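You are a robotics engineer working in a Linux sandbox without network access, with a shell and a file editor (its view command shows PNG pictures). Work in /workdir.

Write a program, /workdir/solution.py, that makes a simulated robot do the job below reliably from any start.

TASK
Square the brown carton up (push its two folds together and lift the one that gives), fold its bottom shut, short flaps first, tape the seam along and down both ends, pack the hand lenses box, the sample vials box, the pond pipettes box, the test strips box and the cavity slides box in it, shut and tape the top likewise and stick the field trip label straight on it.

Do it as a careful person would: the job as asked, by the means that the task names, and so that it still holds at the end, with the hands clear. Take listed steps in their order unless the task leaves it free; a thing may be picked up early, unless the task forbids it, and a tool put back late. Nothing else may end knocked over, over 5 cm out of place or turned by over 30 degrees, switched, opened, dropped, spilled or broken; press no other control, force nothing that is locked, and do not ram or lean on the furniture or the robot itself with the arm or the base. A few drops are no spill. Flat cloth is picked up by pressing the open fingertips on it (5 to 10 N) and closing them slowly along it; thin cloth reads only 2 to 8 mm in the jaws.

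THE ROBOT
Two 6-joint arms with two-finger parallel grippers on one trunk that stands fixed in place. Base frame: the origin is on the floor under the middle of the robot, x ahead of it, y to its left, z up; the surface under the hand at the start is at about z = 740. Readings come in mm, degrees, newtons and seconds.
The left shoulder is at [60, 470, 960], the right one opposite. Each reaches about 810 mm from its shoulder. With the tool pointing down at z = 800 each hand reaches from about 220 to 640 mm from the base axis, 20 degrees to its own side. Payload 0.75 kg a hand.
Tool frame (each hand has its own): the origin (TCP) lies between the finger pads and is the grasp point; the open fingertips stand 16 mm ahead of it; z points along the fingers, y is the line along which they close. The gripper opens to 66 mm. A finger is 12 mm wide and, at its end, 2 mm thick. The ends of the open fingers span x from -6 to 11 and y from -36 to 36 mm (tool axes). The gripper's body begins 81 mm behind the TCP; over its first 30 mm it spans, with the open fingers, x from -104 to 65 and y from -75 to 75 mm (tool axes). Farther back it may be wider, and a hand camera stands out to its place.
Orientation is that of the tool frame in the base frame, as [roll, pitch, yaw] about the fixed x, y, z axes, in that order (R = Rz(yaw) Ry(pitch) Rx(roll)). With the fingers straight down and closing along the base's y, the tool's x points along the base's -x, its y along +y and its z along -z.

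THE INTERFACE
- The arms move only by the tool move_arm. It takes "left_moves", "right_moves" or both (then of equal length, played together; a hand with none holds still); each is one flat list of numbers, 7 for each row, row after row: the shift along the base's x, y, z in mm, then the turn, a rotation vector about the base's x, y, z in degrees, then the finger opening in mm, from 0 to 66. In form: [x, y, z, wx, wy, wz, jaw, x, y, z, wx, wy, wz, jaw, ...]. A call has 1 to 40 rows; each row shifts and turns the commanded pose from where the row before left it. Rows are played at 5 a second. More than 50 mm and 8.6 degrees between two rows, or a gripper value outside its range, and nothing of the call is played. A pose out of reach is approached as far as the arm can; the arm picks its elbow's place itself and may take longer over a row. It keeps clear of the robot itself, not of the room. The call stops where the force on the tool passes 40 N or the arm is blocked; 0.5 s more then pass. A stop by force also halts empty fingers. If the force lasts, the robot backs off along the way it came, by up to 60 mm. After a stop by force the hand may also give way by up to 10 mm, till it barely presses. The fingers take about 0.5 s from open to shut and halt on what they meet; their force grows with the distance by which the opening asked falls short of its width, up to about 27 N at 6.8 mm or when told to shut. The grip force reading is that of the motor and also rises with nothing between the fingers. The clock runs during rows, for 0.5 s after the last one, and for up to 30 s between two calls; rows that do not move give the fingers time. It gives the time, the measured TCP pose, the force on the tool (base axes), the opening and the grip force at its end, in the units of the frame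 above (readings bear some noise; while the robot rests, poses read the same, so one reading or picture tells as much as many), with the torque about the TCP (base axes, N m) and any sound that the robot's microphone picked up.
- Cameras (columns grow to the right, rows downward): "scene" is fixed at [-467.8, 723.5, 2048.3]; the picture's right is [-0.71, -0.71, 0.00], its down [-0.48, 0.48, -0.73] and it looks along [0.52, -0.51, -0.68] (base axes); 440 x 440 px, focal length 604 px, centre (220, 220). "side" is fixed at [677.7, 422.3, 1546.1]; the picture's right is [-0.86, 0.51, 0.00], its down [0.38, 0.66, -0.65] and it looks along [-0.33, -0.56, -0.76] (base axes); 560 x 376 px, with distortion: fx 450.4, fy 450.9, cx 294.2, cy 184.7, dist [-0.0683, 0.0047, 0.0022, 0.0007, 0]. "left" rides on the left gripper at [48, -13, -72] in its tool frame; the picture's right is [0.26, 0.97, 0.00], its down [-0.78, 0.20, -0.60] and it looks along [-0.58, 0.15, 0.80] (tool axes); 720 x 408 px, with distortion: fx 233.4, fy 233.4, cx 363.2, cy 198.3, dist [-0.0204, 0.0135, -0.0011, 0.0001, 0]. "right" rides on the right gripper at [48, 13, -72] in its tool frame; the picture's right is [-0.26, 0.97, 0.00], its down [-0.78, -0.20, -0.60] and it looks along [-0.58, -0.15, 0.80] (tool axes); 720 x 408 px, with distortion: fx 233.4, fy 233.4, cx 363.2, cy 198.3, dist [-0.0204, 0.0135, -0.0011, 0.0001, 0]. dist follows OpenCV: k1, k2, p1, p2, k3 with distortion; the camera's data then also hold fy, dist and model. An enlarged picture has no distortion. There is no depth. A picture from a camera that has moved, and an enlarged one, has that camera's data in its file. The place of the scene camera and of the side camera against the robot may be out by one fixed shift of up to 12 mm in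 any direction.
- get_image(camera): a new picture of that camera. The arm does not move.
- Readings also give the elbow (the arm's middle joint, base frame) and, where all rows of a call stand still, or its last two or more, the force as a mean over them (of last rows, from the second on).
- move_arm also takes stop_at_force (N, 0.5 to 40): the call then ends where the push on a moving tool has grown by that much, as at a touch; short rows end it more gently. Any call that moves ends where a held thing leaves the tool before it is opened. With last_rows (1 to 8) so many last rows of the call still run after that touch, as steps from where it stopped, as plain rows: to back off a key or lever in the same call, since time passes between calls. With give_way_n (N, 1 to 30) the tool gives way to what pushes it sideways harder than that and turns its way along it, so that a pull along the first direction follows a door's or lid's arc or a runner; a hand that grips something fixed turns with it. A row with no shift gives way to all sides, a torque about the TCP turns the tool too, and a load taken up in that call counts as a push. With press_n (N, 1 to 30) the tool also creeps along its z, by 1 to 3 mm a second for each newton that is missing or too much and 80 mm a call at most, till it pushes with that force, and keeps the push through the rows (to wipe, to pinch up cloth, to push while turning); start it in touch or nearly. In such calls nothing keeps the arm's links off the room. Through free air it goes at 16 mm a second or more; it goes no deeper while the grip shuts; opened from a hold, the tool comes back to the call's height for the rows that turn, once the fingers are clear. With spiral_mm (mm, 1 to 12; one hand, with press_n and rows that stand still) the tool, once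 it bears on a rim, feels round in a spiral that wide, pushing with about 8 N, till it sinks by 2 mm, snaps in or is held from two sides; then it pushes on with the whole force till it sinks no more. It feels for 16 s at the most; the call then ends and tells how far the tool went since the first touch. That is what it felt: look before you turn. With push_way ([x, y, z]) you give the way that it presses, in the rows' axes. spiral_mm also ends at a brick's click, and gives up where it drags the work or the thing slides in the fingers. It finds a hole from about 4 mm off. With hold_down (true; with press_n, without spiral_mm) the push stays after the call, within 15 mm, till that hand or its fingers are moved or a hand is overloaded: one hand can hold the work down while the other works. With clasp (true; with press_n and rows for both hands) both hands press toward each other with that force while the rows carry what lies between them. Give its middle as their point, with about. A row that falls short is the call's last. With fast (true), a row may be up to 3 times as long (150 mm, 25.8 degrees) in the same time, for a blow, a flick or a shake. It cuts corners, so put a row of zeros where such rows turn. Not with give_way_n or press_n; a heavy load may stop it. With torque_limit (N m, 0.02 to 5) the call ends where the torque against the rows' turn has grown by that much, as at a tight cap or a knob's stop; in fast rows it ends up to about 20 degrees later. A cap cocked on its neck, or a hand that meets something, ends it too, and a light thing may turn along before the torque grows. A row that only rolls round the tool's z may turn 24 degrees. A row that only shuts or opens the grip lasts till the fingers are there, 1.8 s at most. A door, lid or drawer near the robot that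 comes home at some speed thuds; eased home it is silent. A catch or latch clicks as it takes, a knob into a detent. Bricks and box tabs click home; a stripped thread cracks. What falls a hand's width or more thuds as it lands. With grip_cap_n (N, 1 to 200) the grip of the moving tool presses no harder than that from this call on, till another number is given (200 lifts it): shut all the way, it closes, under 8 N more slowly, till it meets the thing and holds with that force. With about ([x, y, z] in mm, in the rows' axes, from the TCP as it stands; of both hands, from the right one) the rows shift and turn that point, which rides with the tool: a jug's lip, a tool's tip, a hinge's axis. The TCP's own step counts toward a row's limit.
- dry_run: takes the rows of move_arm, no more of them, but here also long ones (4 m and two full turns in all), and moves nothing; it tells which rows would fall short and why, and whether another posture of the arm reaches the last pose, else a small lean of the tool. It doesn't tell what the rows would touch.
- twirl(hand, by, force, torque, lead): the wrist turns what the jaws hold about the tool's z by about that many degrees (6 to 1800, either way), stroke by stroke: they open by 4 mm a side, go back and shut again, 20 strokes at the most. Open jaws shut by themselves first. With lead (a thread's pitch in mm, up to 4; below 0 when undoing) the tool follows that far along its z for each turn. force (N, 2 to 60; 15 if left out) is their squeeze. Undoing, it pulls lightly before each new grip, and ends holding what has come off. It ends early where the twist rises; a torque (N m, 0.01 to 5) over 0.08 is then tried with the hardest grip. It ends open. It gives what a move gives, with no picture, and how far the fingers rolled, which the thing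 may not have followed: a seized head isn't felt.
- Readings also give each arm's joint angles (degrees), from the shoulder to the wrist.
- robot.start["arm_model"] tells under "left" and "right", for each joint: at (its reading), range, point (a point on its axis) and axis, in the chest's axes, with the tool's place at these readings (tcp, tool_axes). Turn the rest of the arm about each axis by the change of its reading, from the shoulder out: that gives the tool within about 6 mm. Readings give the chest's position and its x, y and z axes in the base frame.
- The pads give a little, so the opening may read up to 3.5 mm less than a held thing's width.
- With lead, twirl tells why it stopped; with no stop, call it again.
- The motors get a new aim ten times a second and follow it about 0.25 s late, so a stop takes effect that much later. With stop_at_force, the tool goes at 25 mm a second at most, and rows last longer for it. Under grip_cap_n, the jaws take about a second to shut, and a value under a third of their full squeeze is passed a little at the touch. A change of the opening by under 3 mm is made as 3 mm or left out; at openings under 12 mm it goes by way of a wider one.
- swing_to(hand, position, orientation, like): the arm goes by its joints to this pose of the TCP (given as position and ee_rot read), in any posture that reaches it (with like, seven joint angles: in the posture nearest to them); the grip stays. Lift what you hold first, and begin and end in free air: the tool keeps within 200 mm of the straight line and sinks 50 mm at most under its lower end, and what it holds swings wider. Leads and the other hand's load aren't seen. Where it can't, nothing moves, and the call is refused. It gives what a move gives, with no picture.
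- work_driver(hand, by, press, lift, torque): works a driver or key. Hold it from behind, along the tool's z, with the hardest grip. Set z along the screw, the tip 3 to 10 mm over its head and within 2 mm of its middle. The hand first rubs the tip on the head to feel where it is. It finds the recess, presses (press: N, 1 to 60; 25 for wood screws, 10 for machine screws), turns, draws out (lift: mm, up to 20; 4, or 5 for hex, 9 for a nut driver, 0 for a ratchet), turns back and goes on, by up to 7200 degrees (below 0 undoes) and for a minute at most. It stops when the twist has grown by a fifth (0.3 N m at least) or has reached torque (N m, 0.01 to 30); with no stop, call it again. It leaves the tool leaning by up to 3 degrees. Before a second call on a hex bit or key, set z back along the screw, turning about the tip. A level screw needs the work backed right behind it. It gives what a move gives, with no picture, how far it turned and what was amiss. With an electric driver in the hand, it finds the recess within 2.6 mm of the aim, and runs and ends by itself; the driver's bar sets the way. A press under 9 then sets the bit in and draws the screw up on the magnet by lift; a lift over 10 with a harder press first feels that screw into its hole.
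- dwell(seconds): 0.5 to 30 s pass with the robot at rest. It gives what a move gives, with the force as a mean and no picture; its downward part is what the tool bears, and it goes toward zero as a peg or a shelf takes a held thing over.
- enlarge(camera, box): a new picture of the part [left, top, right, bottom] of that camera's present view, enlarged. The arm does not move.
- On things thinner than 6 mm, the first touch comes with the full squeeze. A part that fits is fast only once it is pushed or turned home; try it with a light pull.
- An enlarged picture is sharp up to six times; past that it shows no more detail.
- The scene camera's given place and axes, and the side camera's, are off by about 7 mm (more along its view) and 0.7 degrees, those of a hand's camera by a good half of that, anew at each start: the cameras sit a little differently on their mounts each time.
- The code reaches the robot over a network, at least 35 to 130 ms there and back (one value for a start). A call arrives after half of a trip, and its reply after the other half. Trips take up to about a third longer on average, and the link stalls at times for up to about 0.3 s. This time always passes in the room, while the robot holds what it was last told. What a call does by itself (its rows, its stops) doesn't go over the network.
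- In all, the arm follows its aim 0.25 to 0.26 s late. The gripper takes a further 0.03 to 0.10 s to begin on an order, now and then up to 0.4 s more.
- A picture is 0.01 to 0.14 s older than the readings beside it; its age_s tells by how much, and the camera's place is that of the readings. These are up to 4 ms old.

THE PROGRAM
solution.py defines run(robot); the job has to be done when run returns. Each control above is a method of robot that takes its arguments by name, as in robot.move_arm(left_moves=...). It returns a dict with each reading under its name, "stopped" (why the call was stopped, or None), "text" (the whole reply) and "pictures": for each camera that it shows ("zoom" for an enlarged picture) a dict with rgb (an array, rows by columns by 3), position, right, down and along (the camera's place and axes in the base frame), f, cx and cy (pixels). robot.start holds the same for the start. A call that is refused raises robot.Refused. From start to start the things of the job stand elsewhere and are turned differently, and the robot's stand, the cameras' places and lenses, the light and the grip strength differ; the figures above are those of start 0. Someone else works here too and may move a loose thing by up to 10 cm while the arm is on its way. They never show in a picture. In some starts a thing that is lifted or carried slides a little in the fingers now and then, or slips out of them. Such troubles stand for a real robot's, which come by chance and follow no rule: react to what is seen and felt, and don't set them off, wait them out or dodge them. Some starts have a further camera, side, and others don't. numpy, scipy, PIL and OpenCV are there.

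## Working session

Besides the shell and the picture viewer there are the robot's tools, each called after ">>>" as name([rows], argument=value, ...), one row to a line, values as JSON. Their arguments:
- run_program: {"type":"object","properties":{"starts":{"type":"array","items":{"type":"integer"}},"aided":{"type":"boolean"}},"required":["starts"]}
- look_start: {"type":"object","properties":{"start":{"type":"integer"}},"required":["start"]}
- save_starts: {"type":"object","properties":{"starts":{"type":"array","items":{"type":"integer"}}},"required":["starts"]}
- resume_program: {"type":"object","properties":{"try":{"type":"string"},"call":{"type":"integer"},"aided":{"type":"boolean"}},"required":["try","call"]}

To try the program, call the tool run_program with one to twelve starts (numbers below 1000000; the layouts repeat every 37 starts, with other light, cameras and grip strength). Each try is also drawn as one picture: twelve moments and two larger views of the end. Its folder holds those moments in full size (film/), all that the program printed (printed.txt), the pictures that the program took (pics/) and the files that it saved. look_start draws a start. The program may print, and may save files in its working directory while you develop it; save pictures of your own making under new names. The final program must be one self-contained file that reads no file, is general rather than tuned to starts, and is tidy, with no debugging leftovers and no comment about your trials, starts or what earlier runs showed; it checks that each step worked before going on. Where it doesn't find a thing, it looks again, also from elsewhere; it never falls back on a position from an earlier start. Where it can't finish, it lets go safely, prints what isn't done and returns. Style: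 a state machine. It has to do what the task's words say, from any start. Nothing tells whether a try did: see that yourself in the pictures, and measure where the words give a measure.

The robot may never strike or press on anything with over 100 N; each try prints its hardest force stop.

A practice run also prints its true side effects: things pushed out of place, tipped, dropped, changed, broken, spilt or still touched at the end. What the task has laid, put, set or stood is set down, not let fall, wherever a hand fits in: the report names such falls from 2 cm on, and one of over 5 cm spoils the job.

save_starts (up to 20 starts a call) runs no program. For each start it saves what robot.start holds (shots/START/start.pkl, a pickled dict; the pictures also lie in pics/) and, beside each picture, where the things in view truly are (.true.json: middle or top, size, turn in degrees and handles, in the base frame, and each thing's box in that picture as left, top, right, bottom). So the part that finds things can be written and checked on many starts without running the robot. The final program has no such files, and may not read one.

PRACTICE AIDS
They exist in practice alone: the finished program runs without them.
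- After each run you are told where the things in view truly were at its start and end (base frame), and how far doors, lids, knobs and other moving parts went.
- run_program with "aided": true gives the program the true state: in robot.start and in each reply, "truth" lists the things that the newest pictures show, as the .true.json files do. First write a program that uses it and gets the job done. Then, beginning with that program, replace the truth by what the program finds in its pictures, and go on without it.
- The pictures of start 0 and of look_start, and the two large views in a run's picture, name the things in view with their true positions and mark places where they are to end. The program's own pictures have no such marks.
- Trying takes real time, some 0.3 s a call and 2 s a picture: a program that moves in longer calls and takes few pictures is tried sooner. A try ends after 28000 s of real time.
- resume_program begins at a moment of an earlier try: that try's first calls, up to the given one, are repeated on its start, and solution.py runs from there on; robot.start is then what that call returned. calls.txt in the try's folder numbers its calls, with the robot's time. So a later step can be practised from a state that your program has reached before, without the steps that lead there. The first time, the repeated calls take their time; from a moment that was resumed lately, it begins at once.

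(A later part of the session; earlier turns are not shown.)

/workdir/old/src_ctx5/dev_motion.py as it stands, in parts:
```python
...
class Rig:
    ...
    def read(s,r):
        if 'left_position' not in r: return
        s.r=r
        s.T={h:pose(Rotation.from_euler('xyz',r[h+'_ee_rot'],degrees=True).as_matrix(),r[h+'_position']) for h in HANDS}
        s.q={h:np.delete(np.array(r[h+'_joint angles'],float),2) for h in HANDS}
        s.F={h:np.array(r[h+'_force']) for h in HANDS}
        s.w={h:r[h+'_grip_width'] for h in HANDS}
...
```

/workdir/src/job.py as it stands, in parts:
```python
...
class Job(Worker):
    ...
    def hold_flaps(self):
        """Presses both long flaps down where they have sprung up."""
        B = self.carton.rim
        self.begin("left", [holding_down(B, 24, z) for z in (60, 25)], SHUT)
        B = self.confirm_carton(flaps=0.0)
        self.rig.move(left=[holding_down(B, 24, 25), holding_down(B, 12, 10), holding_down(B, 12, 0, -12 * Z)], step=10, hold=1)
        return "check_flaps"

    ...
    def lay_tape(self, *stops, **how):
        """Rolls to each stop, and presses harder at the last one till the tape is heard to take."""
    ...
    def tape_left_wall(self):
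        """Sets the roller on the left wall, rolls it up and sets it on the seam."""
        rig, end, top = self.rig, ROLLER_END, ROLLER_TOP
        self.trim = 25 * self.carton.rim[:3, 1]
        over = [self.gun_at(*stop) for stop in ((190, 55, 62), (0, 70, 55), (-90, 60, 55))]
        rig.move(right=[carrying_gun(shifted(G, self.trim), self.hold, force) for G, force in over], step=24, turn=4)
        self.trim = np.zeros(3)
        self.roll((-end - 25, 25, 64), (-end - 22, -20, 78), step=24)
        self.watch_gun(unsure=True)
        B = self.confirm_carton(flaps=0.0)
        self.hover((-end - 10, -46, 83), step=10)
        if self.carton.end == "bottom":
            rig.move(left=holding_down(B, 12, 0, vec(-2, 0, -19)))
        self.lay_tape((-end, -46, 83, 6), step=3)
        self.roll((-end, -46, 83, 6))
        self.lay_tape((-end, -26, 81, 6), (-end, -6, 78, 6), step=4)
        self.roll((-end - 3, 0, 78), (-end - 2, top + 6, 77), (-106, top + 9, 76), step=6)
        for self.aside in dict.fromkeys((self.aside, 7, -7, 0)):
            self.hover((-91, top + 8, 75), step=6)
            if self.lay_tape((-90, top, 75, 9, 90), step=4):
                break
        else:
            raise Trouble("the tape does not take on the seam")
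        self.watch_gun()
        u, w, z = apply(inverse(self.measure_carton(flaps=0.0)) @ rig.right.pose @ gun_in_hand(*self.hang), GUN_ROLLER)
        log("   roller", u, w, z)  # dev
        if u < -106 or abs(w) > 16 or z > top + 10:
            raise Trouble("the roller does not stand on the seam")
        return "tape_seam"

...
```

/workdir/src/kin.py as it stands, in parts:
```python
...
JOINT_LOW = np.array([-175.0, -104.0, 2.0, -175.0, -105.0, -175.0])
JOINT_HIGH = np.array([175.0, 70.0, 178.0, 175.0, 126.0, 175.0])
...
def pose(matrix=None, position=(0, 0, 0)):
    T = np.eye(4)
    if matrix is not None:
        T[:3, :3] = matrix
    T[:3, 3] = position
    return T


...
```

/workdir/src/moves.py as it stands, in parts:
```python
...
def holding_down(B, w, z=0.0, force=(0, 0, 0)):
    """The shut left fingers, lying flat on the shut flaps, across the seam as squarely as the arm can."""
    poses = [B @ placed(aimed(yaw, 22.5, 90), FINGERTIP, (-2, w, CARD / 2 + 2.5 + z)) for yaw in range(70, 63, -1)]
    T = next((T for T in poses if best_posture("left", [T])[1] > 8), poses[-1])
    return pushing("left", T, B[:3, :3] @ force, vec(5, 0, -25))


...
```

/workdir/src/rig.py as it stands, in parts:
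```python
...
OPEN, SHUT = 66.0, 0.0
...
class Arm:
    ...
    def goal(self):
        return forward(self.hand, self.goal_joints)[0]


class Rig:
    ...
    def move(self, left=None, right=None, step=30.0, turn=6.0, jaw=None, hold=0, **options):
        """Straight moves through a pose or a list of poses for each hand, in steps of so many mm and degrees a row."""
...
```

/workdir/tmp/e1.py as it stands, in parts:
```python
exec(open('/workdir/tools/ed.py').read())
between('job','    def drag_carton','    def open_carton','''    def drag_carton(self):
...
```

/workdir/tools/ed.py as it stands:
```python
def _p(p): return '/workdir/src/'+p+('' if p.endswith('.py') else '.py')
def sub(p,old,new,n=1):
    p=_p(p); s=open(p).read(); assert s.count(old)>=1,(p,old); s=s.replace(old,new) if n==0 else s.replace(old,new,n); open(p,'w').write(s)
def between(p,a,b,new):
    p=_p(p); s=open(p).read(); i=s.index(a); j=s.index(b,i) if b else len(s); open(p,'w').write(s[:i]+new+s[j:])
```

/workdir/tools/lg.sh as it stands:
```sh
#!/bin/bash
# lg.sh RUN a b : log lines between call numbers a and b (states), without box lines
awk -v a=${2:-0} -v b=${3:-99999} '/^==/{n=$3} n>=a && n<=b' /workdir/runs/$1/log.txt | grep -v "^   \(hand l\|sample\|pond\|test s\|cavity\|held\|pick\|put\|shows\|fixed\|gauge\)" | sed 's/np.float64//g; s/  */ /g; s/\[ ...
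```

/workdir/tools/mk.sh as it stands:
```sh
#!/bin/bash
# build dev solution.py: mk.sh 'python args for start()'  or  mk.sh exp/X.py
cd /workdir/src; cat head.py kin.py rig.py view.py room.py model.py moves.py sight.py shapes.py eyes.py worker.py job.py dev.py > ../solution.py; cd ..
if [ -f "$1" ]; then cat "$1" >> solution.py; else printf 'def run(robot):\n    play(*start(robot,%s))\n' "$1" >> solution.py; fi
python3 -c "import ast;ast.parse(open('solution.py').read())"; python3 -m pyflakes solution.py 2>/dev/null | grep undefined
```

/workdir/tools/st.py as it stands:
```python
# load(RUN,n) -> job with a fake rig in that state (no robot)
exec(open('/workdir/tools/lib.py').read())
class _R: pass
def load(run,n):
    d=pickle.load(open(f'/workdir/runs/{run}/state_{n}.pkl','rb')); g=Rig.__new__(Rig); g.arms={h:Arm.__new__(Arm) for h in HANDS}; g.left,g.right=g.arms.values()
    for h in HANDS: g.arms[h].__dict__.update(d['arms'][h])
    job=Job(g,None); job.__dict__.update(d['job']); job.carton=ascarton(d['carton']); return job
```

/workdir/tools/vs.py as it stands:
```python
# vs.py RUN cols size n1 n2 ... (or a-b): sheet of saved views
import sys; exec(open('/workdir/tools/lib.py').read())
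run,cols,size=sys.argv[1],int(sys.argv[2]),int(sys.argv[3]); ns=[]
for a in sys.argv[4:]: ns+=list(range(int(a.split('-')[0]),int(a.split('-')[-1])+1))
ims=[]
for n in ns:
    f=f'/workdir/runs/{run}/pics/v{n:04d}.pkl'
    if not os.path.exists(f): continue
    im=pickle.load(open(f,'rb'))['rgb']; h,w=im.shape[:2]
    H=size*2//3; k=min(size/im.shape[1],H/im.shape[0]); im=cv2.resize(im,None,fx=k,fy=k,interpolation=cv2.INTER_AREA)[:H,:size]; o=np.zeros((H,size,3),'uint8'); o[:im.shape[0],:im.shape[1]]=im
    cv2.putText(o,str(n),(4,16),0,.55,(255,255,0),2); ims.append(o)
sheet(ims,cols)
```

```bash
cd /workdir; grep -n "^77[5-9] \|^780 \|^80[0-5] \|^82[5-9] \|^830 \|^65[5-8] " runs/141_start78/log.txt | cut -c1-420; cat src/rig.py
```

```text
HANDS = ("left", "right")
OPEN, SHUT = 66.0, 0.0
TIP = 16.0
TABLE = 740.0
LONGEST_ROW = 47.0, 8.2
FRICTION = vec(0.14, 0.75, 0.35, 0.22, 0.2, 0.17)


class Trouble(Exception):
    """A step has not worked."""


class Arm:
    """One arm: what its motors read, and where it truly is once its offsets are known."""

    def __init__(self, hand, reply):
        self.hand = hand
        self.offsets = np.zeros(6)
        self.mount = np.eye(4)
        self.jaw = OPEN
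        self.update(reply)
        self.restart()

    def update(self, reply):
        turn = Rotation.from_euler("xyz", reply[self.hand + "_ee_rot"], degrees=True).as_matrix()
        self.read = pose(turn, reply[self.hand + "_position"])
        rough = np.delete(np.array(reply[self.hand + "_joint angles"], float), 2)
        fine = nearest_posture(self.hand, self.read, rough)
        self.read_joints = fine if fine is not None and np.abs(fine - rough).max() < 0.3 else rough
        self.force = np.array(reply[self.hand + "_force"], float)
        self.width = reply[self.hand + "_grip_width"]
        self.squeeze = reply[self.hand + "_gripper_force"]

    def restart(self):
        """Takes the place where the arm stands as its command."""
        self.lead = np.zeros(6)
        self.aim = self.read_joints.copy()
        self.sent = self.aim - sag(self.hand, self.aim)
        self.told = forward(self.hand, self.sent)[0]

    def row_to(self, q):
        """The row that takes the command to these joint angles, rounded as the robot rounds it."""
        T = forward(self.hand, q)[0]
        shift, turn = (T - self.told)[:3, 3].round(1), rotvec(T[:3, :3] @ self.told[:3, :3].T).round(2)
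        self.sent, self.told = q, pose(from_rotvec(turn) @ self.told[:3, :3], self.told[:3, 3] + shift)
        return [*shift.tolist(), *turn.tolist(), self.jaw]

    @property
    def joints(self):
        return self.read_joints + self.offsets

    @property
    def pose(self):
        return forward(self.hand, self.joints)[0]

    @property
    def goal_joints(self):
        return self.aim + self.offsets

    @property
    def goal(self):
        return forward(self.hand, self.goal_joints)[0]


class Rig:
    """The robot, moved in true poses."""

    def __init__(self, robot):
        self.robot = robot
        self.arms = {hand: Arm(hand, robot.start) for hand in HANDS}
        self.left, self.right = self.arms["left"], self.arms["right"]
        self.sounds, self.adrift = [], set()

    def call(self, name, **arguments):
        try:
            reply = getattr(self.robot, name)(**arguments)
        except self.robot.Refused as refusal:
            raise Trouble(f"a call was refused: {refusal}") from None
        if "left_position" in reply:
            for arm in self.arms.values():
                arm.update(reply)
        self.sounds += re.findall("[a-z]+", str(reply.get("heard", "")))
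        return reply

    def play(self, tracks, **options):
        """Plays lists of joint angles, as the motors count them; it bears with rows that fall a little short."""
        arms, rows = [self.arms[hand] for hand in tracks], []
        last = np.array([arm.sent for arm in arms])
        for ends in map(np.array, zip(*tracks.values())):
            gaps = [gap(forward(hand, a)[0], forward(hand, b)[0]) for hand, a, b in zip(tracks, last, ends)]
            rows += list(np.linspace(last, ends, 2 + int(np.max(np.array(gaps) / LONGEST_ROW)))[1:])
            last = ends
        moves = {arm.hand + "_moves": [arm.row_to(row[k]) for row in rows] for k, arm in enumerate(arms)}
        played, lacking = 0, 0.0
        while played < len(rows):
            reply = self.call("move_arm", **{key: sum(part[played:played + 40], []) for key, part in moves.items()}, **options)
            why = next((str(value) for key, value in reply.items() if "out of reach" in key), "")
            short = re.search(r"row (\d+).*short by ([\d.]+) mm and ([\d.]+) degrees", why)
            if why or reply["stopped"]:
                lacking += max(float(short[2]), 2 * float(short[3]), 1.0) if short and not reply["stopped"] else np.inf
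                self.adrift.update(tracks)
            if lacking > 8:
                for arm in arms:
                    arm.restart()
                raise Trouble(f"a move fell short: {reply['stopped'] or why}")
            played += int(short[1]) if short else 40

    def drive(self, tracks, hold=0, **options):
        """Plays lists of true joint angles, each joint commanded ahead by what its friction costs."""
        sent = {}
        for hand, track in tracks.items():
            arm, rows = self.arms[hand], []
            last = arm.goal_joints
            for q in track + [track[-1]] * hold:
                arm.lead = np.clip(arm.lead + 2 * (q - last), -FRICTION, FRICTION)
                arm.aim, last = q - arm.offsets, q
                rows.append(arm.aim - sag(hand, q) + arm.lead)
            sent[hand] = rows
        self.play(sent, **options)

    def renew(self, hand):
        """Gives a hand in free air its command anew, since a move that falls short leaves that known only roughly."""
        arm = self.arms[hand]
        self.adrift.discard(hand)
        angles = Rotation.from_matrix(arm.told[:3, :3]).as_euler("xyz", degrees=True)
        self.call("swing_to", hand=hand, position=arm.told[:3, 3].tolist(), orientation=angles.tolist(),
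                  like=np.insert(arm.sent, 2, 0).tolist())

    def move(self, left=None, right=None, step=30.0, turn=6.0, jaw=None, hold=0, **options):
        """Straight moves through a pose or a list of poses for each hand, in steps of so many mm and degrees a row."""
        paths = {hand: [p] if isinstance(p, np.ndarray) else list(p)
                 for hand, p in zip(HANDS, (left, right)) if p is not None}
        for hand, opening in (jaw or {}).items():
            self.arms[hand].jaw = float(opening)
            paths.setdefault(hand, [self.arms[hand].goal])
        tracks = {hand: [self.arms[hand].goal_joints] for hand in paths}
        at = {hand: self.arms[hand].goal for hand in paths}
        for leg in range(max(len(path) for path in paths.values())):
            to = {hand: path[min(leg, len(path) - 1)] for hand, path in paths.items()}
            gaps = np.array([gap(at[hand], to[hand]) for hand in paths]) / (step, turn)
            count = max(1, int(np.ceil(gaps.max() - 1e-6)))
            for hand, track in tracks.items():
                for k in range(1, count + 1):
                    q = nearest_posture(hand, blend(at[hand], to[hand], k / count), track[-1])
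                    if q is None or np.any(q < JOINT_LOW - 3) or np.any(q > JOINT_HIGH + 3):
                        raise Trouble(f"the {hand} arm cannot reach {to[hand][:3, 3].round()}")
                    track.append(q)
            at = to
        self.drive({hand: track[1:] for hand, track in tracks.items()}, hold, **options)

    def sweep(self, ways, hold=0):
        """Moves arms by their joints through lists of true postures."""
        tracks = {hand: [self.arms[hand].goal_joints] for hand in ways}
        for ends in zip(*ways.values()):
            count = 1.0
            for (hand, track), end in zip(tracks.items(), ends):
                poses = [forward(hand, q)[0] for q in np.linspace(track[-1], end, 13)]
                gaps = np.array([gap(A, B) for A, B in zip(poses, poses[1:])]) / (38.0, 6.5)
                count = max(count, 12 * gaps.max(), np.abs(end - track[-1]).max() / 9.0)
            for track, end in zip(tracks.values(), ends):
                track += list(np.linspace(track[-1], end, int(np.ceil(count)) + 1)[1:])
        self.drive({hand: track[1:] for hand, track in tracks.items()}, hold)

    def settle(self, *hands, tries=2, within=1.0):
        """Works off what the hands still lack of their goals."""
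        for _ in range(tries):
            tracks = {}
            for hand in hands:
                arm = self.arms[hand]
                distance = gap(arm.pose, arm.goal)[0]
                if distance > 20:
                    arm.restart()
                    raise Trouble(f"something holds the {hand} hand up")
                if distance > within:
                    lack = np.clip(arm.goal_joints - arm.joints, -1.5, 1.5)
                    arm.lead = arm.lead + lack
                    tracks[hand] = [arm.sent + lack]
            if not tracks:
                return
            self.play(tracks)

    def grip(self, hand, opening, rows=3, **options):
        arm = self.arms[hand]
        arm.jaw = float(opening)
        self.play({hand: [arm.sent] * rows}, **options)
        return arm.width

    def look(self, camera, box=None):
        if box is None:
            picture = self.call("get_image", camera=camera)["pictures"][camera]
        else:
            picture = self.call("enlarge", camera=camera, box=[int(v) for v in box])["pictures"]["zoom"]
        return View(picture, self.arms.get(camera))
```

```bash
cd /workdir; sed -n 1,139p src/moves.py; sed -n 170,210p src/moves.py
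```

```text
BOX_GRIP_N, GUN_SWING_N, FULL_GRIP_N, LABEL_JAW = 12, 15, 200, 32.0


def pushing(hand, T, force, point=FINGERTIP):
    """The command with which the hand stands at T and exerts this force at a point of its tool frame."""
    return loaded(hand, T, (np.asarray(force, float), apply(T, point)))


def on_flat_carton(F, u, z=0.0, force=(0, 0, 0)):
    """The open right fingertips, upright on the middle line of the flat carton whose foot frame is F."""
    return pushing("right", F @ placed(frame(-Z, x=-Y), FINGERTIP, (u, 0, 2 * CARD + 6.5 + z)), force)


def chisel(hand, F, u, z, force=(0, 0, 0)):
    """A fingertip set against a fold of the lying carton, whose foot frame is F."""
    axes, tip = (aimed(0, 55, -90), FINGERTIP) if hand == "left" else (aimed(180, 55, 90), FINGERTIP - Y * OPEN / 2)
    return pushing(hand, F @ placed(axes, tip, (u, -25, z)), F[:3, :3] @ force, tip)


def raised_fold(F, angle, push=0.0, bend=0.0, off=0.0):
    """The right fingertip in the fold that gives, at this angle of the end wall, pushing toward the other fold."""
    out, onward = rot(Y, -angle) @ X, rot(Y, -angle) @ Z
    u, _, z = vec(LONG / 2, 0, CARD) + out * (SHORT + off)
    toward = -unit(X * LONG + out * SHORT) if not bend else -out
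    return chisel("right", F, u, z, toward * push + onward * bend)


def clasp(hand, C, grip, dip=0.0, force=0.0, off=0.0):
    """Both fingertips on an end wall of the carton, whose middle frame is C; grip is their place and roll."""
    v, w, roll = grip
    inward = -SIDE[hand] * X
    axes = rot(Z, SIDE[hand] * dip) @ frame(inward, x=-Y) @ rot(Z, SIDE[hand] * roll)
    T = C @ placed(axes, FINGERTIP, vec(0, v, w) - inward * (LONG / 2 + CARD + off))
    return pushing(hand, T, C[:3, :3] @ inward * force)


def on_flap_top(B, angle, radius=50.0):
    """The right jaws round the free edge of the upper left short flap; B is the rim frame."""
    return B @ pose(rot(Y, angle), (-LONG / 2 - 2, 0, -CARD)) @ placed(frame(-Z, x=-Y), FINGERTIP, (0, 0, radius))


def on_left_flap(B, angle, off=0.0, force=0.0):
    """The left fingertips on the outer face of the upper left short flap."""
    flap = rot(Y, angle)
    at = vec(-LONG / 2 - 2, 0, -CARD) + flap @ vec(-2 - off, 0, 46)
    axes = aimed(0, np.interp(angle, [-50, 0, 90], [15, 25, 42]))
    return pushing("left", B @ placed(axes, FINGERTIP, at), B[:3, :3] @ flap @ X * force)


def wedge(B, u, z, force=(0, 0, 0), w=19.0, lean=5.0):
    """The open right fingers, upright between the short flaps, with the right tip at this place."""
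    tip = FINGERTIP - Y * OPEN / 2
    return pushing("right", B @ placed(rot(X, -lean) @ frame(-Z, x=-Y), tip, (u, w, z)), B[:3, :3] @ force, tip)


def on_right_flap(B, angle, w, off=0.0, force=0.0):
    """The right tip of the wedge on the upper right short flap: on its free edge while that leans outward."""
    flap = rot(Y, -angle)
    point = vec(2 + off, 0, FLAP if angle < 0 else FLAP - 16)
    u, _, z = vec(LONG / 2 + 2, 0, -CARD - 18 * (angle < 0)) + flap @ point
    return wedge(B, u, z, rot(Y, -max(angle, 0)) @ X * -force, w)


def on_near_flap(B, angle, off=0.0, force=0.0):
    """The edge of the left fingers on the outer face of the near long flap."""
    flap, edge = rot(X, -angle), FINGERTIP + 5 * X
    at = vec(0, -SHORT / 2 - 2, 0) + flap @ vec(-50, -2 - off, 58)
    return pushing("left", B @ placed(frame(heading(0, 45), x=Y), edge, at), B[:3, :3] @ flap @ Y * force, edge)


def on_long_flap(hand, B, angle, u=84.0, radius=52.0):
    """The jaws round the side edge of an upper long flap: the left hand's is the near one, the right hand's the far one."""
    hinge = B @ pose(rot(Z, 90 - 90 * SIDE[hand])) @ pose(rot(X, angle), (0, SHORT / 2 + 2, 0))
    return hinge @ placed(aimed(180, 15, 180), FINGERTIP, (u, 0, radius))


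def holding_down(B, w, z=0.0, force=(0, 0, 0)):
    """The shut left fingers, lying flat on the shut flaps, across the seam as squarely as the arm can."""
    poses = [B @ placed(aimed(yaw, 22.5, 90), FINGERTIP, (-2, w, CARD / 2 + 2.5 + z)) for yaw in range(70, 63, -1)]
    T = next((T for T in poses if best_posture("left", [T])[1] > 8), poses[-1])
    return pushing("left", T, B[:3, :3] @ force, vec(5, 0, -25))


def beside_seam(B, z=0.0, force=0.0):
    """The shut left fingers, lying flat on the outer edge of the near flap, out of the gun's way."""
    T = B @ placed(aimed(31, 21.5, 90), FINGERTIP, (-20, -52, CARD / 2 + 2.5 + z))
    return pushing("left", T, -force * Z, vec(5, 0, -20))


def bracing(B, off=0.0, z=0.0, force=0.0):
    """The shut left fingers against the middle of the left wall."""
    T = B @ placed(aimed(0, 22), FINGERTIP, (-LONG / 2 - CARD - off, 0, z - 36))
    return pushing("left", T, B[:3, :3] @ X * force)


def gun_in_hand(swing, pitch=0.0, twist=0.0, along=0.0, across=0.0):
    """The gun's pose in the tool frame: with a swing of -90 as it is picked up, with none along the fingers."""
    axes = frame(-Z, x=-X) @ rot(Z, pitch) @ rot(X, twist)
    return pose(rot(Y, 90 + swing), PINCH) @ placed(axes, GUN_GRIP - (along, 0, 7 + across), (0, 0, 0))


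def gun_on_seam(B, u, z, rake):
    """The gun with its roller's middle at this place in the plane of the seam and its handle `rake` above level."""
    return B @ placed(frame(Y, x=rot(Y, -rake) @ -X), GUN_ROLLER, (u, 0, z))


def holding_gun(G, hold, force):
    """The hand that has the gun at G while its roller exerts this force; the gun gives a little in the jaws."""
    roller, middle, pivot = apply(G, [GUN_ROLLER, GUN_MASS_AT, GUN_GRIP])
    torque = G[:3, 2] @ (np.cross(roller - pivot, -force) + np.cross(middle - pivot, -GUN_WEIGHT * Z)) / 1000
    pitch = np.sign(torque) * np.interp(abs(torque), [0, 0.55, 0.85, 2.0], [0, 2.0, 5.8, 6.5])
    return G @ pose(None, GUN_GRIP) @ pose(rot(Z, -pitch)) @ pose(None, -GUN_GRIP) @ inverse(hold)


def carrying_gun(G, hold, force):
    """The command that brings the soft arm to that pose."""
    roller, middle = apply(G, [GUN_ROLLER, GUN_MASS_AT])
    return loaded("right", holding_gun(G, hold, force), (GUN_WEIGHT * Z, middle), (force, roller))


def lifting_gun(G, angle, lean=0.0, lift=0.0, back=0.0):
    """The right hand on the handle of the gun that lies at G, raised about its nose by this angle and then lifted."""
    T = G @ inverse(gun_in_hand(-90))
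    pinch = apply(G @ pose(rot(Y, angle), GUN_NOSE), apply(inverse(G) @ T, PINCH) - GUN_NOSE)
    return placed(rot(G[:3, 1], -lean) @ T[:3, :3], PINCH, pinch + lift * Z - back * G[:3, 0])


def in_flap(B, side, angle, force=0.0, lift=0.0):
    """A fingertip on the inner face of an upper flap that leans outward by this angle; the hand and its command."""
    hand, out, hinge, axes = {"left": ("left", -X, (-LONG / 2, 0, -CARD), aimed(10, 65)),
                              "right": ("right", X, (LONG / 2, 0, -CARD), aimed(170, 65)),
                              "near": ("left", -Y, (-25, -SHORT / 2, 0), aimed(35, 58)),
                              "far": ("right", Y, (-25, SHORT / 2, 0), aimed(200, 70))}[side]
    flap = rot(np.cross(Z, out), angle)
    return pushing(hand, B @ placed(axes, FINGERTIP, hinge + flap @ Z * 48 + Z * lift), B[:3, :3] @ flap @ out * force)


def label_grips():
    """Ways to pinch the label's free end, the plainest first: how far that is bent up, and the tool in its frame."""
    ways = itertools.product((30, 38, 46, 54, 62), (0, 15, -15, 30, -30, 45, -45), (90, -90))
    for dip, swerve, roll in sorted(ways, key=lambda way: abs(way[0] - 44) / 8 + abs(way[1]) / 12):
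        yield dip, placed(aimed(90 + swerve, 0, roll), FINGERTIP, LABEL_PINCH)


def label_place(B, hand, w):
    """Where the label is to lie, with its pinched end toward this hand's side; B is the rim frame."""
    return B @ pose(rot(Z, 90 * SIDE[hand]), (0, w, CARD / 2 + 0.5))


def round_label(L, grip, back=0.0):
    """The open jaws round the free end of the label at L."""
    return placed(holding_label(L, grip)[:3, :3], FINGERTIP + back * Z, apply(L, LABEL_PINCH))


def holding_label(L, grip, height=0.0, back=0.0):
    """The hand on the bent-up end of the label, whose bend is so high over its place L and whose far end over its own."""
    dip, pinch = grip
    length = LABEL_HALF[1] - LABEL_BEND[1]
    drawn = length - np.sqrt(length ** 2 - min(height, length * np.sin(np.radians(dip + 6))) ** 2)
    return L @ placed(rot(X, -dip), LABEL_BEND, LABEL_BEND + (0, drawn - back, height)) @ pinch


def on_label(hand, L, y, z=0.0, force=0.0):
    """The shut fingers on the middle line of the label at L, coming from this hand's side."""
    T = placed(aimed(bearing(hand, L[:3, 3]) + 10 * SIDE[hand], 46, 90), FINGERTIP, apply(L, (0, y, z + 1)))
    return pushing(hand, T, -force * Z)


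def lookouts(hand, point):
    """Poses from which a hand's camera has a point in sight beside the fingers."""
    for turn, dip, far in ((0, 60, 260), (30, 80, 260), (-30, 45, 300), (0, 40, 380)):
        yield placed(aimed(bearing(hand, point) + turn, dip), (-40, 0, far), point)


def facing_end_wall(hand, B):
    """The hand with its camera on the end wall of its own side and on the seam."""
    return B @ pose(rot(Z, 90 - 90 * SIDE[hand])) @ placed(aimed(180, 48), (48, 13 * SIDE[hand], -72), (260, 0, 70))
```

```bash
cd /workdir; awk '/== hold_flaps 775/,/== take_stock 784/' runs/141_start78/log.txt | cut -c1-330; sed -n 776,784p runs/141_start78/calls.txt; sed -n 826,832p runs/141_start78/calls.txt; python3 tools/vs.py 141_start78 3 600 781-783 806-808 831-833; cat src/dev.py | sed -n 1,60p
```

```text
== hold_flaps 775 t1115
   C #779 Lscsi 195 0.84 d1.1 up [ 364.2 -147.1  -95.8   89.2] [84 84 83 82] | err [ 2.6 -0.  -0.5  1. ] [90 90 90 90] 
== check_flaps 780 t1124
   C #783 Lscsi 212 0.79 d1.2 up [ 364.1 -147.   -94.9   89.8] [73 82 75 25] | err [2.4 0.4 0.5 1.6] [90 90 90 90] 
   proud 33.84
!! TROUBLE check_flaps 783 the flaps do not lie flat
   PEEK 784 Bt=90 Bw=92 Fb=90 Ft=90 Lt=90 Lw=88 Rt=90 Rw=88 hand[-40.4  -4.3 -69. ]t0 samp[ 27.8  -5.6 -69. ]t6 pond[ -8.   -9.1 -40. ]t0 test[-54.3 -21.3 -40. ]t0 cavi[ 40.9 -20.8 -40. ]t6
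== take_stock 784 t0
776 1121.0 s move_arm
777 1121.1 s get_image
778 1121.2 s enlarge
779 1121.3 s enlarge
780 1124.4 s move_arm
781 1124.5 s get_image
782 1124.6 s enlarge
783 1124.7 s enlarge
784 1125.5 s enlarge
826 1192.5 s move_arm
827 1192.6 s get_image
828 1192.7 s enlarge
829 1192.8 s enlarge
830 1195.8 s move_arm
831 1195.9 s get_image
832 1196.0 s enlarge


import os,pickle,time,json,sys
np.set_printoptions(precision=1,suppress=True,linewidth=220)
LOG=open('log.txt','w',buffering=1); DEV={}
def log(*a,**k): print(*[round(float(x),2) if isinstance(x,(float,np.floating)) else x for x in a],file=LOG,**k)
def things(r):
    t=r['truth']
    if isinstance(t,dict): t=t['things']
    return {x['name'].replace('brown carton ',''):x for x in t}
class DevRig(Rig):
    quiet=True
    def __init__(s,robot):
        robot.start.setdefault('pictures',{}); super().__init__(robot); s.n=0; s.truth=things(robot.start) if robot.start.get('truth') else {}; s.fresh={}; s.reply={}
    def call(s,name,**k):
        s.n+=1; r=super().call(name,**k); s.reply=r
        if name=='move_arm': s.fresh={}
        if r.get('truth'): s.truth.update(things(r)); s.fresh.update(things(r))
        if name=='move_arm':
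            hs=[h for h in HANDS if h+'_moves' in k]
            extra=[f'{a}={v}' for a,v in r.items() if not (a=='heard' and DEV.get('trace')) and not a.startswith(('left_','right_','chest','text','time_s','pictures','stopped','truth')) and 'joints allow' not in a and 'stops so far' not in a]
            if not s.quiet or r['stopped'] or extra: log(s.n,'t%.0f'%r['time_s'],*[f"{h[0]} p{a.pose[:3,3]} e{a.pose[:3,3]-a.goal[:3,3]} F{a.force.round()} w{a.width}" for h in hs for a in [s.arms[h]]],r['stopped'] or '',*extra)
        return r
def flat(v): return {k:x for k,x in v.__dict__.items() if k!='paints'}
def asview(d):
    v=View.__new__(View); v.__dict__.update(cast=np.zeros(2),doubt=.8 if d.get("hand") else 1.5); v.__dict__.update(d); v.paints={}; return v
def ascarton(d):
    if d is None: return None
    c=Carton.__new__(Carton); c.__dict__.update(d); return c
def true_carton(T,guess):
    from scipy.optimize import least_squares
    fl={e:[T.get(f'{k} {e} flap',{}).get('now',a) for k,a in zip(SIDES,guess.flaps[e])] for e in ('bottom','top')}
    op=[T[k+' wall']['now'] if k!='back' else 180-T[k+' wall']['now'] for k in SIDES[1:] if k+' wall' in T]
    c=guess.but(opening=np.mean(op) if op else guess.opening,**fl)
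    def miss(p):
        r=[]
        for k,(W,lo,hi) in c.but(x=p[0],y=p[1],yaw=p[2]).panels().items():
            n='brown carton' if k=='front' else k+' wall' if isinstance(k,str) else f'{k[0]} {k[1]} flap'
            if n in T: r.append(apply(W,(np.array(lo)+hi)/2)-T[n]['centre'])
        return np.ravel(r)
    if len(miss([0,0,0]))<6: return None,0
    f=least_squares(miss,[c.x,c.y,c.yaw]); return c.but(x=f.x[0],y=f.x[1],yaw=f.x[2]),np.abs(f.fun).max()
class DevEyes(Eyes):
    gauge=np.eye(4)
    def look(s,camera,point=None,size=0.):
        v=super().look(camera,point,size)
        if v: v.n=s.rig.n; v.cam=camera; pickle.dump(flat(v),open(f'pics/v{v.n:04d}.pkl','wb'))
        return v
    def T(s):
        G=s.gauge; out={}
        for k,t in s.rig.fresh.items():
            t=dict(t); out[k]=t
            if 'centre' in t: t['centre']=apply(G,t['centre'])
            if 'yaw' in t: t['yaw']+=yaw_of(G)
            if 'handles' in t: t['handles']=apply(G,t['handles'])
        return out
    def q(s,kind,*a):
        f=s.last; pickle.dump((kind,a,[v.n for v in s.seen],s.T()),open(f'pics/q{s.rig.n:04d}_{len(os.listdir("pics"))}.pkl','wb'))
        return f'#{s.rig.n} '+''.join(v.cam[:2] if not v.hand else v.cam[0].upper() for v in s.seen[-6:])+f' {f.hits} {f.share:.2f} d{f.doubts[:3].max():.1f}'
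    def carton(s,guess,**k):
```

View /workdir/tmp/a.png

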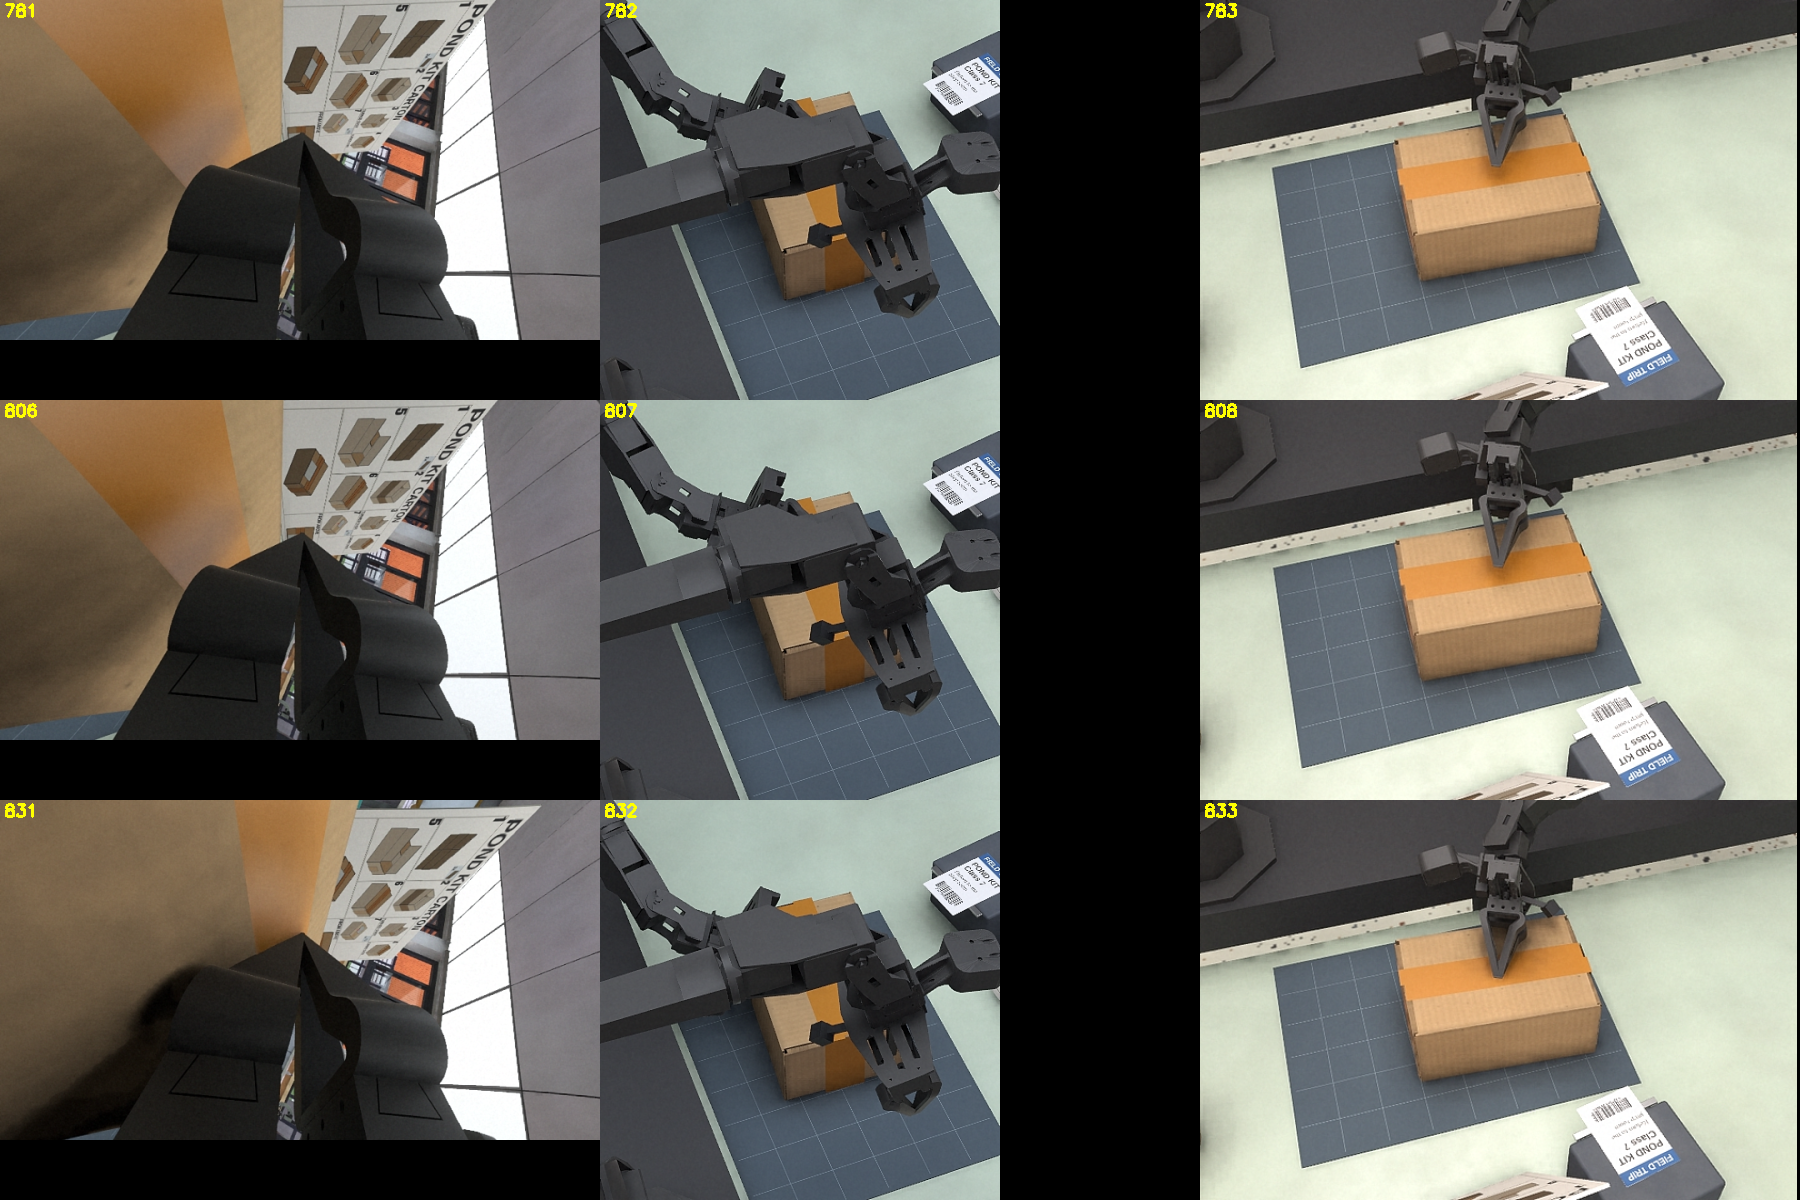

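```bash
cd /workdir; cat > tmp/t1.py <<'E'
exec(open('/workdir/tools/st.py').read())
for n in (658,780,805,830):
    job=load('141_start78',n); a=job.rig.left
    print(n,'read',a.read_joints,'aim',a.aim,'sent',a.sent,'off',a.offsets)
    print('   pose',a.pose[:3,3],'goal',a.goal[:3,3],'force',a.force, 'told',a.told[:3,3], 'read',a.read[:3,3],'R',job.rig.right.pose[:3,3])
print(JOINT_LOW,JOINT_HIGH)
E
python3 tmp/t1.py; cat src/kin.py | sed -n 95,188p
```

```text
658 read [ 76.2  59.9  58.3 -84.   50.   14.7] aim [ 76.1  61.5  59.  -82.5  49.6  15.3] sent [ 76.2  61.1  58.8 -83.   49.5  15.5] off [ 0.7 -0.1 -0.6  0.2 -1.2  2.2]
   pose [ 356.2 -143.4  846.1] goal [ 354.5 -135.7  818.6] force [-1.   0.3 17.8] told [ 362.1 -130.2  822.2] read [ 364.9 -134.3  842.6] R [ 371.2 -333.8  933. ]
780 read [ 74.6  56.5  59.9 -87.   46.7  12.9] aim [ 75.2  60.4  61.4 -85.2  46.2  16.5] sent [ 75.3  60.   61.3 -85.5  46.   16.7] off [ 0.7 -0.1 -0.6  0.2 -1.2  2.2]
   pose [ 369.2 -147.6  878.7] goal [ 358.  -137.1  818.4] force [-3.  13.  35.1] told [ 365.5 -130.7  820.4] read [ 378.1 -138.7  874.9] R [ 310.8 -492.9 1079.4]
805 read [ 74.5  56.5  59.8 -86.7  46.8  13. ] aim [ 75.2  60.5  61.1 -85.   46.3  16.4] sent [ 75.3  60.1  61.1 -85.3  46.1  16.6] off [ 0.7 -0.1 -0.6  0.2 -1.2  2.2]
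   pose [ 370.6 -146.7  878.5] goal [ 358.1 -137.4  818.4] force [-2.2 11.2 36.2] told [ 365.5 -131.1  820.4] read [ 379.4 -137.7  874.7] R [ 312.8 -493.3 1082.9]
830 read [ 75.4  58.7  60.7 -86.1  46.6  15.9] aim [ 75.2  60.5  61.2 -85.   46.3  16.4] sent [ 75.4  60.1  61.1 -85.3  46.1  16.6] off [ 0.7 -0.1 -0.6  0.2 -1.2  2.2]
   pose [ 358.7 -144.2  845.4] goal [ 357.9 -137.3  818.4] force [-2.9 12.2 18.9] told [ 365.4 -131.   820.4] read [ 367.5 -135.2  841.9] R [ 312.8 -492.4 1081. ]
[-175. -104.    2. -175. -105. -175.] [175.  70. 178. 175. 126. 175.]
        found.append(vec(s * q0, q1, q2, s * q3, q4, s * q5))
    return found


def joint_margin(q):
    return min(np.min(q - JOINT_LOW), np.min(JOINT_HIGH - q), q[2] - 26.0, q[4] - 6.0)


def nearest_posture(hand, T, like):
    """The joint angles for T that go on from the angles `like`, or None if T is too far."""
    found = [like + wrap(q - like) for q in postures(hand, T)]
    return min(found, key=lambda q: np.abs(q - like).sum()) if found else None


def blend(A, B, t):
    turn = from_rotvec(rotvec(B[:3, :3] @ A[:3, :3].T) * t)
    return pose(turn @ A[:3, :3], A[:3, 3] * (1 - t) + B[:3, 3] * t)


def gap(A, B):
    """Distance (mm) and angle (degrees) between two poses."""
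    return np.linalg.norm(B[:3, 3] - A[:3, 3]), np.linalg.norm(rotvec(B[:3, :3] @ A[:3, :3].T))


def shifted(T, by):
    return pose(T[:3, :3], T[:3, 3] + by)


def aimed(yaw, dip=90.0, roll=0.0):
    """Tool axes that head `yaw` and dip below level; with no roll the hand camera is underneath."""
    return frame(heading(yaw, dip), x=-heading(yaw, dip - 90)) @ rot(Z, roll)


def placed(axes, point, at):
    """The pose with these axes that has its own `point` at the place `at`."""
    return pose(axes, np.asarray(at, float) - axes @ np.asarray(point, float))


def yaw_of(T):
    return np.degrees(np.arctan2(T[1, 0], T[0, 0]))


def bearing(hand, point):
    """The heading from a shoulder to a point."""
    x, y = point[:2] - SHOULDER[hand][:2]
    return np.degrees(np.arctan2(y, x))


def follow(hand, poses, q):
    """Joint angles through a list of poses, going on from q; None if one is too far."""
    track = []
    for T in poses:
        q = nearest_posture(hand, T, q)
        if q is None:
            return None
        track.append(q)
    return track


def best_posture(hand, poses):
    """The joint angles for the first of these poses, and the degrees that the joints keep to spare through all."""
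    fine = poses[:1] + [blend(A, B, t) for A, B in zip(poses, poses[1:]) for t in (0.5, 1.0)]
    found = postures(hand, poses[0])
    track = follow(hand, fine, found[0]) if found else None
    return (found[0], min(map(joint_margin, track))) if track else (None, -np.inf)


def sag(hand, q):
    """How far each joint hangs below its command under the arm's own weight (degrees)."""
    T, elbow, wrist = forward(hand, q)
    s, top = SIDE[hand], SHOULDER[hand]
    across, forearm = rot(Z, s * q[0])[:, 1], unit(wrist - elbow)
    masses = [(0.8, top + 0.7 * (elbow - top)), (0.73, elbow + 187 * forearm), (0.67, wrist + 82 * T[:3, 2])]

    def torque(axis, point, first):
        return sum(axis @ np.cross(at - point, -0.00981 * mass * Z) for mass, at in masses[first:])

    pitch = rot(forearm, s * q[3]) @ across
    return vec(0, 0.13 * torque(across, top, 0), 0.14 * torque(across, elbow, 1),
               0.7 * torque(s * forearm, wrist, 2), 0.2 * torque(pitch, wrist, 2), 0)


GIVE = vec(0.72, 0.21, 0.18, 0.7, 0.3, 1.0)


def loaded(hand, T, *pushes):
    """The pose to command so that the soft arm stands at T while it exerts these forces, each at its point."""
    found = postures(hand, T)
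    if not found:
        return T
    q = found[0]
    nudged = [forward(hand, q + d)[0] @ inverse(T) for d in np.eye(6) * 0.01]
    torques = sum(np.array([np.dot(apply(N, point) - point, force) for N in nudged]) for force, point in pushes)
    return forward(hand, q + GIVE * np.degrees(torques) / 10)[0]
```

```bash
cd /workdir; cat > tmp/e.py <<'E'
exec(open('/workdir/tools/ed.py').read())
sub('job','''for z in (60, 25)], SHUT)''','''for z in (60, 42)], SHUT)''')
sub('job','''        self.rig.move(left=[holding_down(B, 24, 25), holding_down(B, 12, 10), holding_down(B, 12, 0, -12 * Z)], step=10, hold=1)
''','''        way = [holding_down(B, w, z) for w, z in ((24, 44), (15, 34), (11, 20))] + [holding_down(B, 12, 0, -12 * Z)]
        self.rig.move(left=way, step=8, hold=1)
''')
sub('job','''self.lay_tape((-end, -26, 81, 6), (-end, -6, 78, 6), step=4)''','''self.lay_tape((-end, -28, 81, 6), (-end, -21, 80, 6), (-end, -6, 78, 6), step=4)''')
E
python3 tmp/e.py; tools/mk.sh "'141_start78',775,halt=3,peek=1,stop='put_gun_back'"
```

```text
(no output)
```

>>> resume_program(try="141_start78", call=775, aided=true)

```text
start 78: the program ran to its end; ended at 1231 s after 86 calls; force stops 0; side effects: pond gun is still touched; picture: runs/142_start78/film.png
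truly, at the start (base frame, mm): brown carton middle [386.0, -145.0, 743.0], turned -72.0 degrees; hand lenses box middle [314.0, 55.0, 756.0], turned 19.0 degrees; brown carton inside top [348.0, -158.0, 815.0], turned -72.0 degrees; sample vials box middle [539.0, 153.0, 757.0], turned 14.0 degrees; pond pipettes box middle [361.0, 177.0, 754.0], turned 9.0 degrees; test strips box middle [380.0, 288.0, 753.0], turned 52.0 degrees; cavity slides box middle [492.0, 39.0, 751.0], turned -151.0 degrees; field trip label middle [596.0, -66.0, 815.0], turned -79.0 degrees; brown carton left wall middle [375.0, -112.0, 750.0], turned to 2.0 degrees (shut 90.0, open 0.0); brown carton left bottom flap middle [301.0, -136.0, 750.0], turned to 0.0 degrees (shut 90.0, open 0.0); brown carton front bottom flap middle [308.0, -170.0, 743.0], turned to 0.0 degrees (shut 90.0, open 0.0); brown carton left top flap middle [449.0, -88.0, 750.0], turned to 0.0 degrees (shut 90.0, open 0.0); brown carton front top flap middle [463.0, -121.0, 743.0], turned to 0.0 degrees (shut 90.0, open 0.0); brown carton back wall middle [429.0, -279.0, 752.0], turned to 178.0 degrees (shut 90.0, open 0.0); brown carton back bottom flap middle [351.0, -304.0, 752.0], turned to 0.0 degrees (shut 90.0, open 0.0); brown carton back top flap middle [506.0, -254.0, 752.0], turned to 0.0 degrees (shut 90.0, open 0.0)
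truly, at the end (base frame, mm): brown carton middle [438.0, -154.0, 789.0], turned -96.0 degrees; hand lenses box middle [369.0, -107.0, 765.0], turned 174.0 degrees; brown carton inside top [367.0, -146.0, 749.0], turned -96.0 degrees; sample vials box middle [361.0, -174.0, 765.0], turned 176.0 degrees; pond pipettes box middle [360.0, -139.0, 794.0], turned 175.0 degrees; test strips box middle [353.0, -91.0, 794.0], turned 174.0 degrees; cavity slides box middle [344.0, -185.0, 794.0], turned -6.0 degrees; field trip label middle [596.0, -66.0, 815.0], turned -79.0 degrees; brown carton left top flap middle [375.0, -77.0, 831.0], turned to 89.9 degrees (shut 90.0, open 0.0); brown carton left wall middle [378.0, -42.0, 789.0], turned to 88.1 degrees (shut 90.0, open 0.0); red tape gun middle [346.0, -336.0, 995.0], turned 80.0 degrees; brown carton left bottom flap middle [375.0, -77.0, 747.0], turned to 89.7 degrees (shut 90.0, open 0.0); brown carton front top flap middle [403.0, -150.0, 835.0], turned to 90.0 degrees (shut 90.0, open 0.0); brown carton back top flap middle [330.0, -146.0, 834.0], turned to 90.2 degrees (shut 90.0, open 0.0); brown carton back wall middle [295.0, -143.0, 789.0], turned to 91.9 degrees (shut 90.0, open 0.0); brown carton front bottom flap middle [403.0, -150.0, 743.0], turned to 90.0 degrees (shut 90.0, open 0.0)
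truly, parts that move: brown carton left wall turns from 90 (shut) to 0 (open) degrees: 2 at the start, 2 to 135 on the way, 88.1 at the end; brown carton left bottom flap turns from 90 (shut) to 0 (open) degrees: 0 at the start, 0 to 105.4 on the way, 89.7 at the end; brown carton front bottom flap turns from 90 (shut) to 0 (open) degrees: 0 at the start, -0.3 to 90.4 on the way, 90 at the end; brown carton left top flap turns from 90 (shut) to 0 (open) degrees: 0 at the start, -59.8 to 109 on the way, 89.9 at the end; brown carton front top flap turns from 90 (shut) to 0 (open) degrees: 0 at the start, -99 to 90.4 on the way, 90 at the end; brown carton back wall turns from 90 (shut) to 0 (open) degrees: 178 at the start, 45 to 178 on the way, 91.9 at the end; brown carton back bottom flap turns from 90 (shut) to 0 (open) degrees: 0 at the start, -8.9 to 90.3 on the way, 90 at the end; brown carton back top flap turns from 90 (shut) to 0 (open) degrees: 0 at the start, -64.4 to 90.3 on the way, 90.2 at the end
```

```bash
cd /workdir; tools/lg.sh 142_start78 775 900 | cut -c1-150 | head -24; for d in runs/1[2-4]*_start*; do [ -f $d/log.txt ] && grep -q "== survey" $d/log.txt && echo -n "$(basename $d):$(grep -c 'fixed side' $d/log.txt):$(grep -c 'job is done' $d/printed.txt) "; done; echo; for i in $(seq 0 36); do ls shots/$i/pics | grep -q side || echo -n "$i "; done
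```

```text
== hold_flaps 775 t0
 C #779 Lscsi 208 0.87 d1.2 up [364.3 -146.9 -95.8 89.2] [84 84 83 82] | err [2.6 0.2 -0.4 1. ] [90 90 90 90] 
== check_flaps 780 t1125
 C #783 Lscsi 156 0.74 d1.2 up [366.7 -150.7 -95.6 89.5] [82 87 85 90] | err [3.7 -0.7 -0.1 1.3] [90 90 90 90] 
 proud 0.62
== fetch_gun 783 t0
 red tape gun #788 LRscsi 289 0.94 d0.9 [387.4 -573.6 769. -3.1] | err [1.4 -0.7 0. -0.1] 
 hang #799 LRscsi 336 0.68 d0.8 [19. -0.4 2. 9.1 0.9] | true [19.1 -0.4] roller err [-2. -0.7 0.7]
 hang #804 LRscsi 336 0.67 d0.7 [19. -0.4 2.4 9.3 0.9] | true [19.2 -0.4] roller err [-1.9 -0.1 2. ]
== tape_left_wall 804 t0
 miss [-0.7 1. -2.6] [0. 0. 0.] 0 -143 -20
 hang #809 Rscsi 328 0.65 d0.7 [19.2 -1.1 0.9 9. 1.7]
 C #813 LRscsi 253 0.70 d0.9 up [363. -150.5 -95.5 89.1] [90 90 90 90] | err [-0.4 0.2 -0.2 1. ] [90 90 90 90] 
 miss [1. -1.1 -0.5] [-0.5 0.7 -1.8] 0 -131 -46
 miss [1.1 -1.2 -0.5] [0.2 -0.1 -2.2] 0 -131 -46
 miss [-3.8 -3.3 2.3] [1. -0.9 -2.5] 0 -121 -46
817 t1162 r p[367.4 -27.6 1031.8] e[-7.4 8.8 -4.4] F[-6. -9. -9.] w23.1 heard=rip
 miss [-3.8 -1.6 0.6] [1. -3.2 -0.9] 1 -121 -46
 miss [-3.7 -1.4 0.5] [1. -4.3 -0.5] 1 -121 -46
819 t1166 r p[362.8 -34.1 1044.2] e[-8.8 10.5 -10.9] F[8. 20. -1.] w23.1 heard=snap, rip
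 miss [-4.7 3.4 6. ] [1. -5.3 -0.1] 1 -121 -28
 miss [-4.5 3.9 2.7] [1. -2.9 4.1] 1 -121 -21
821 t1169 r p[365.8 -47.4 1073.4] e[-9.4 10.8 -9.7] F[9. 21. 2.] w23.1 heard=rip
 miss [-4.6 -0.7 -1.5] [1. -0.2 6. ] 1 -121 -6
134_start12:1:0 134_start14:1:1 134_start15:1:0 134_start17:1:0 134_start18:1:0 134_start19:1:1 139_start57:1:1 139_start58:1:1 139_start60:1:0 139_start62:1:0 139_start63:1:1 139_start66:1:1 141_start106:1:1 141_start107:1:1 141_start108:1:1 141_start110:1:1 141_start75:1:1 141_start78:1:1 
```

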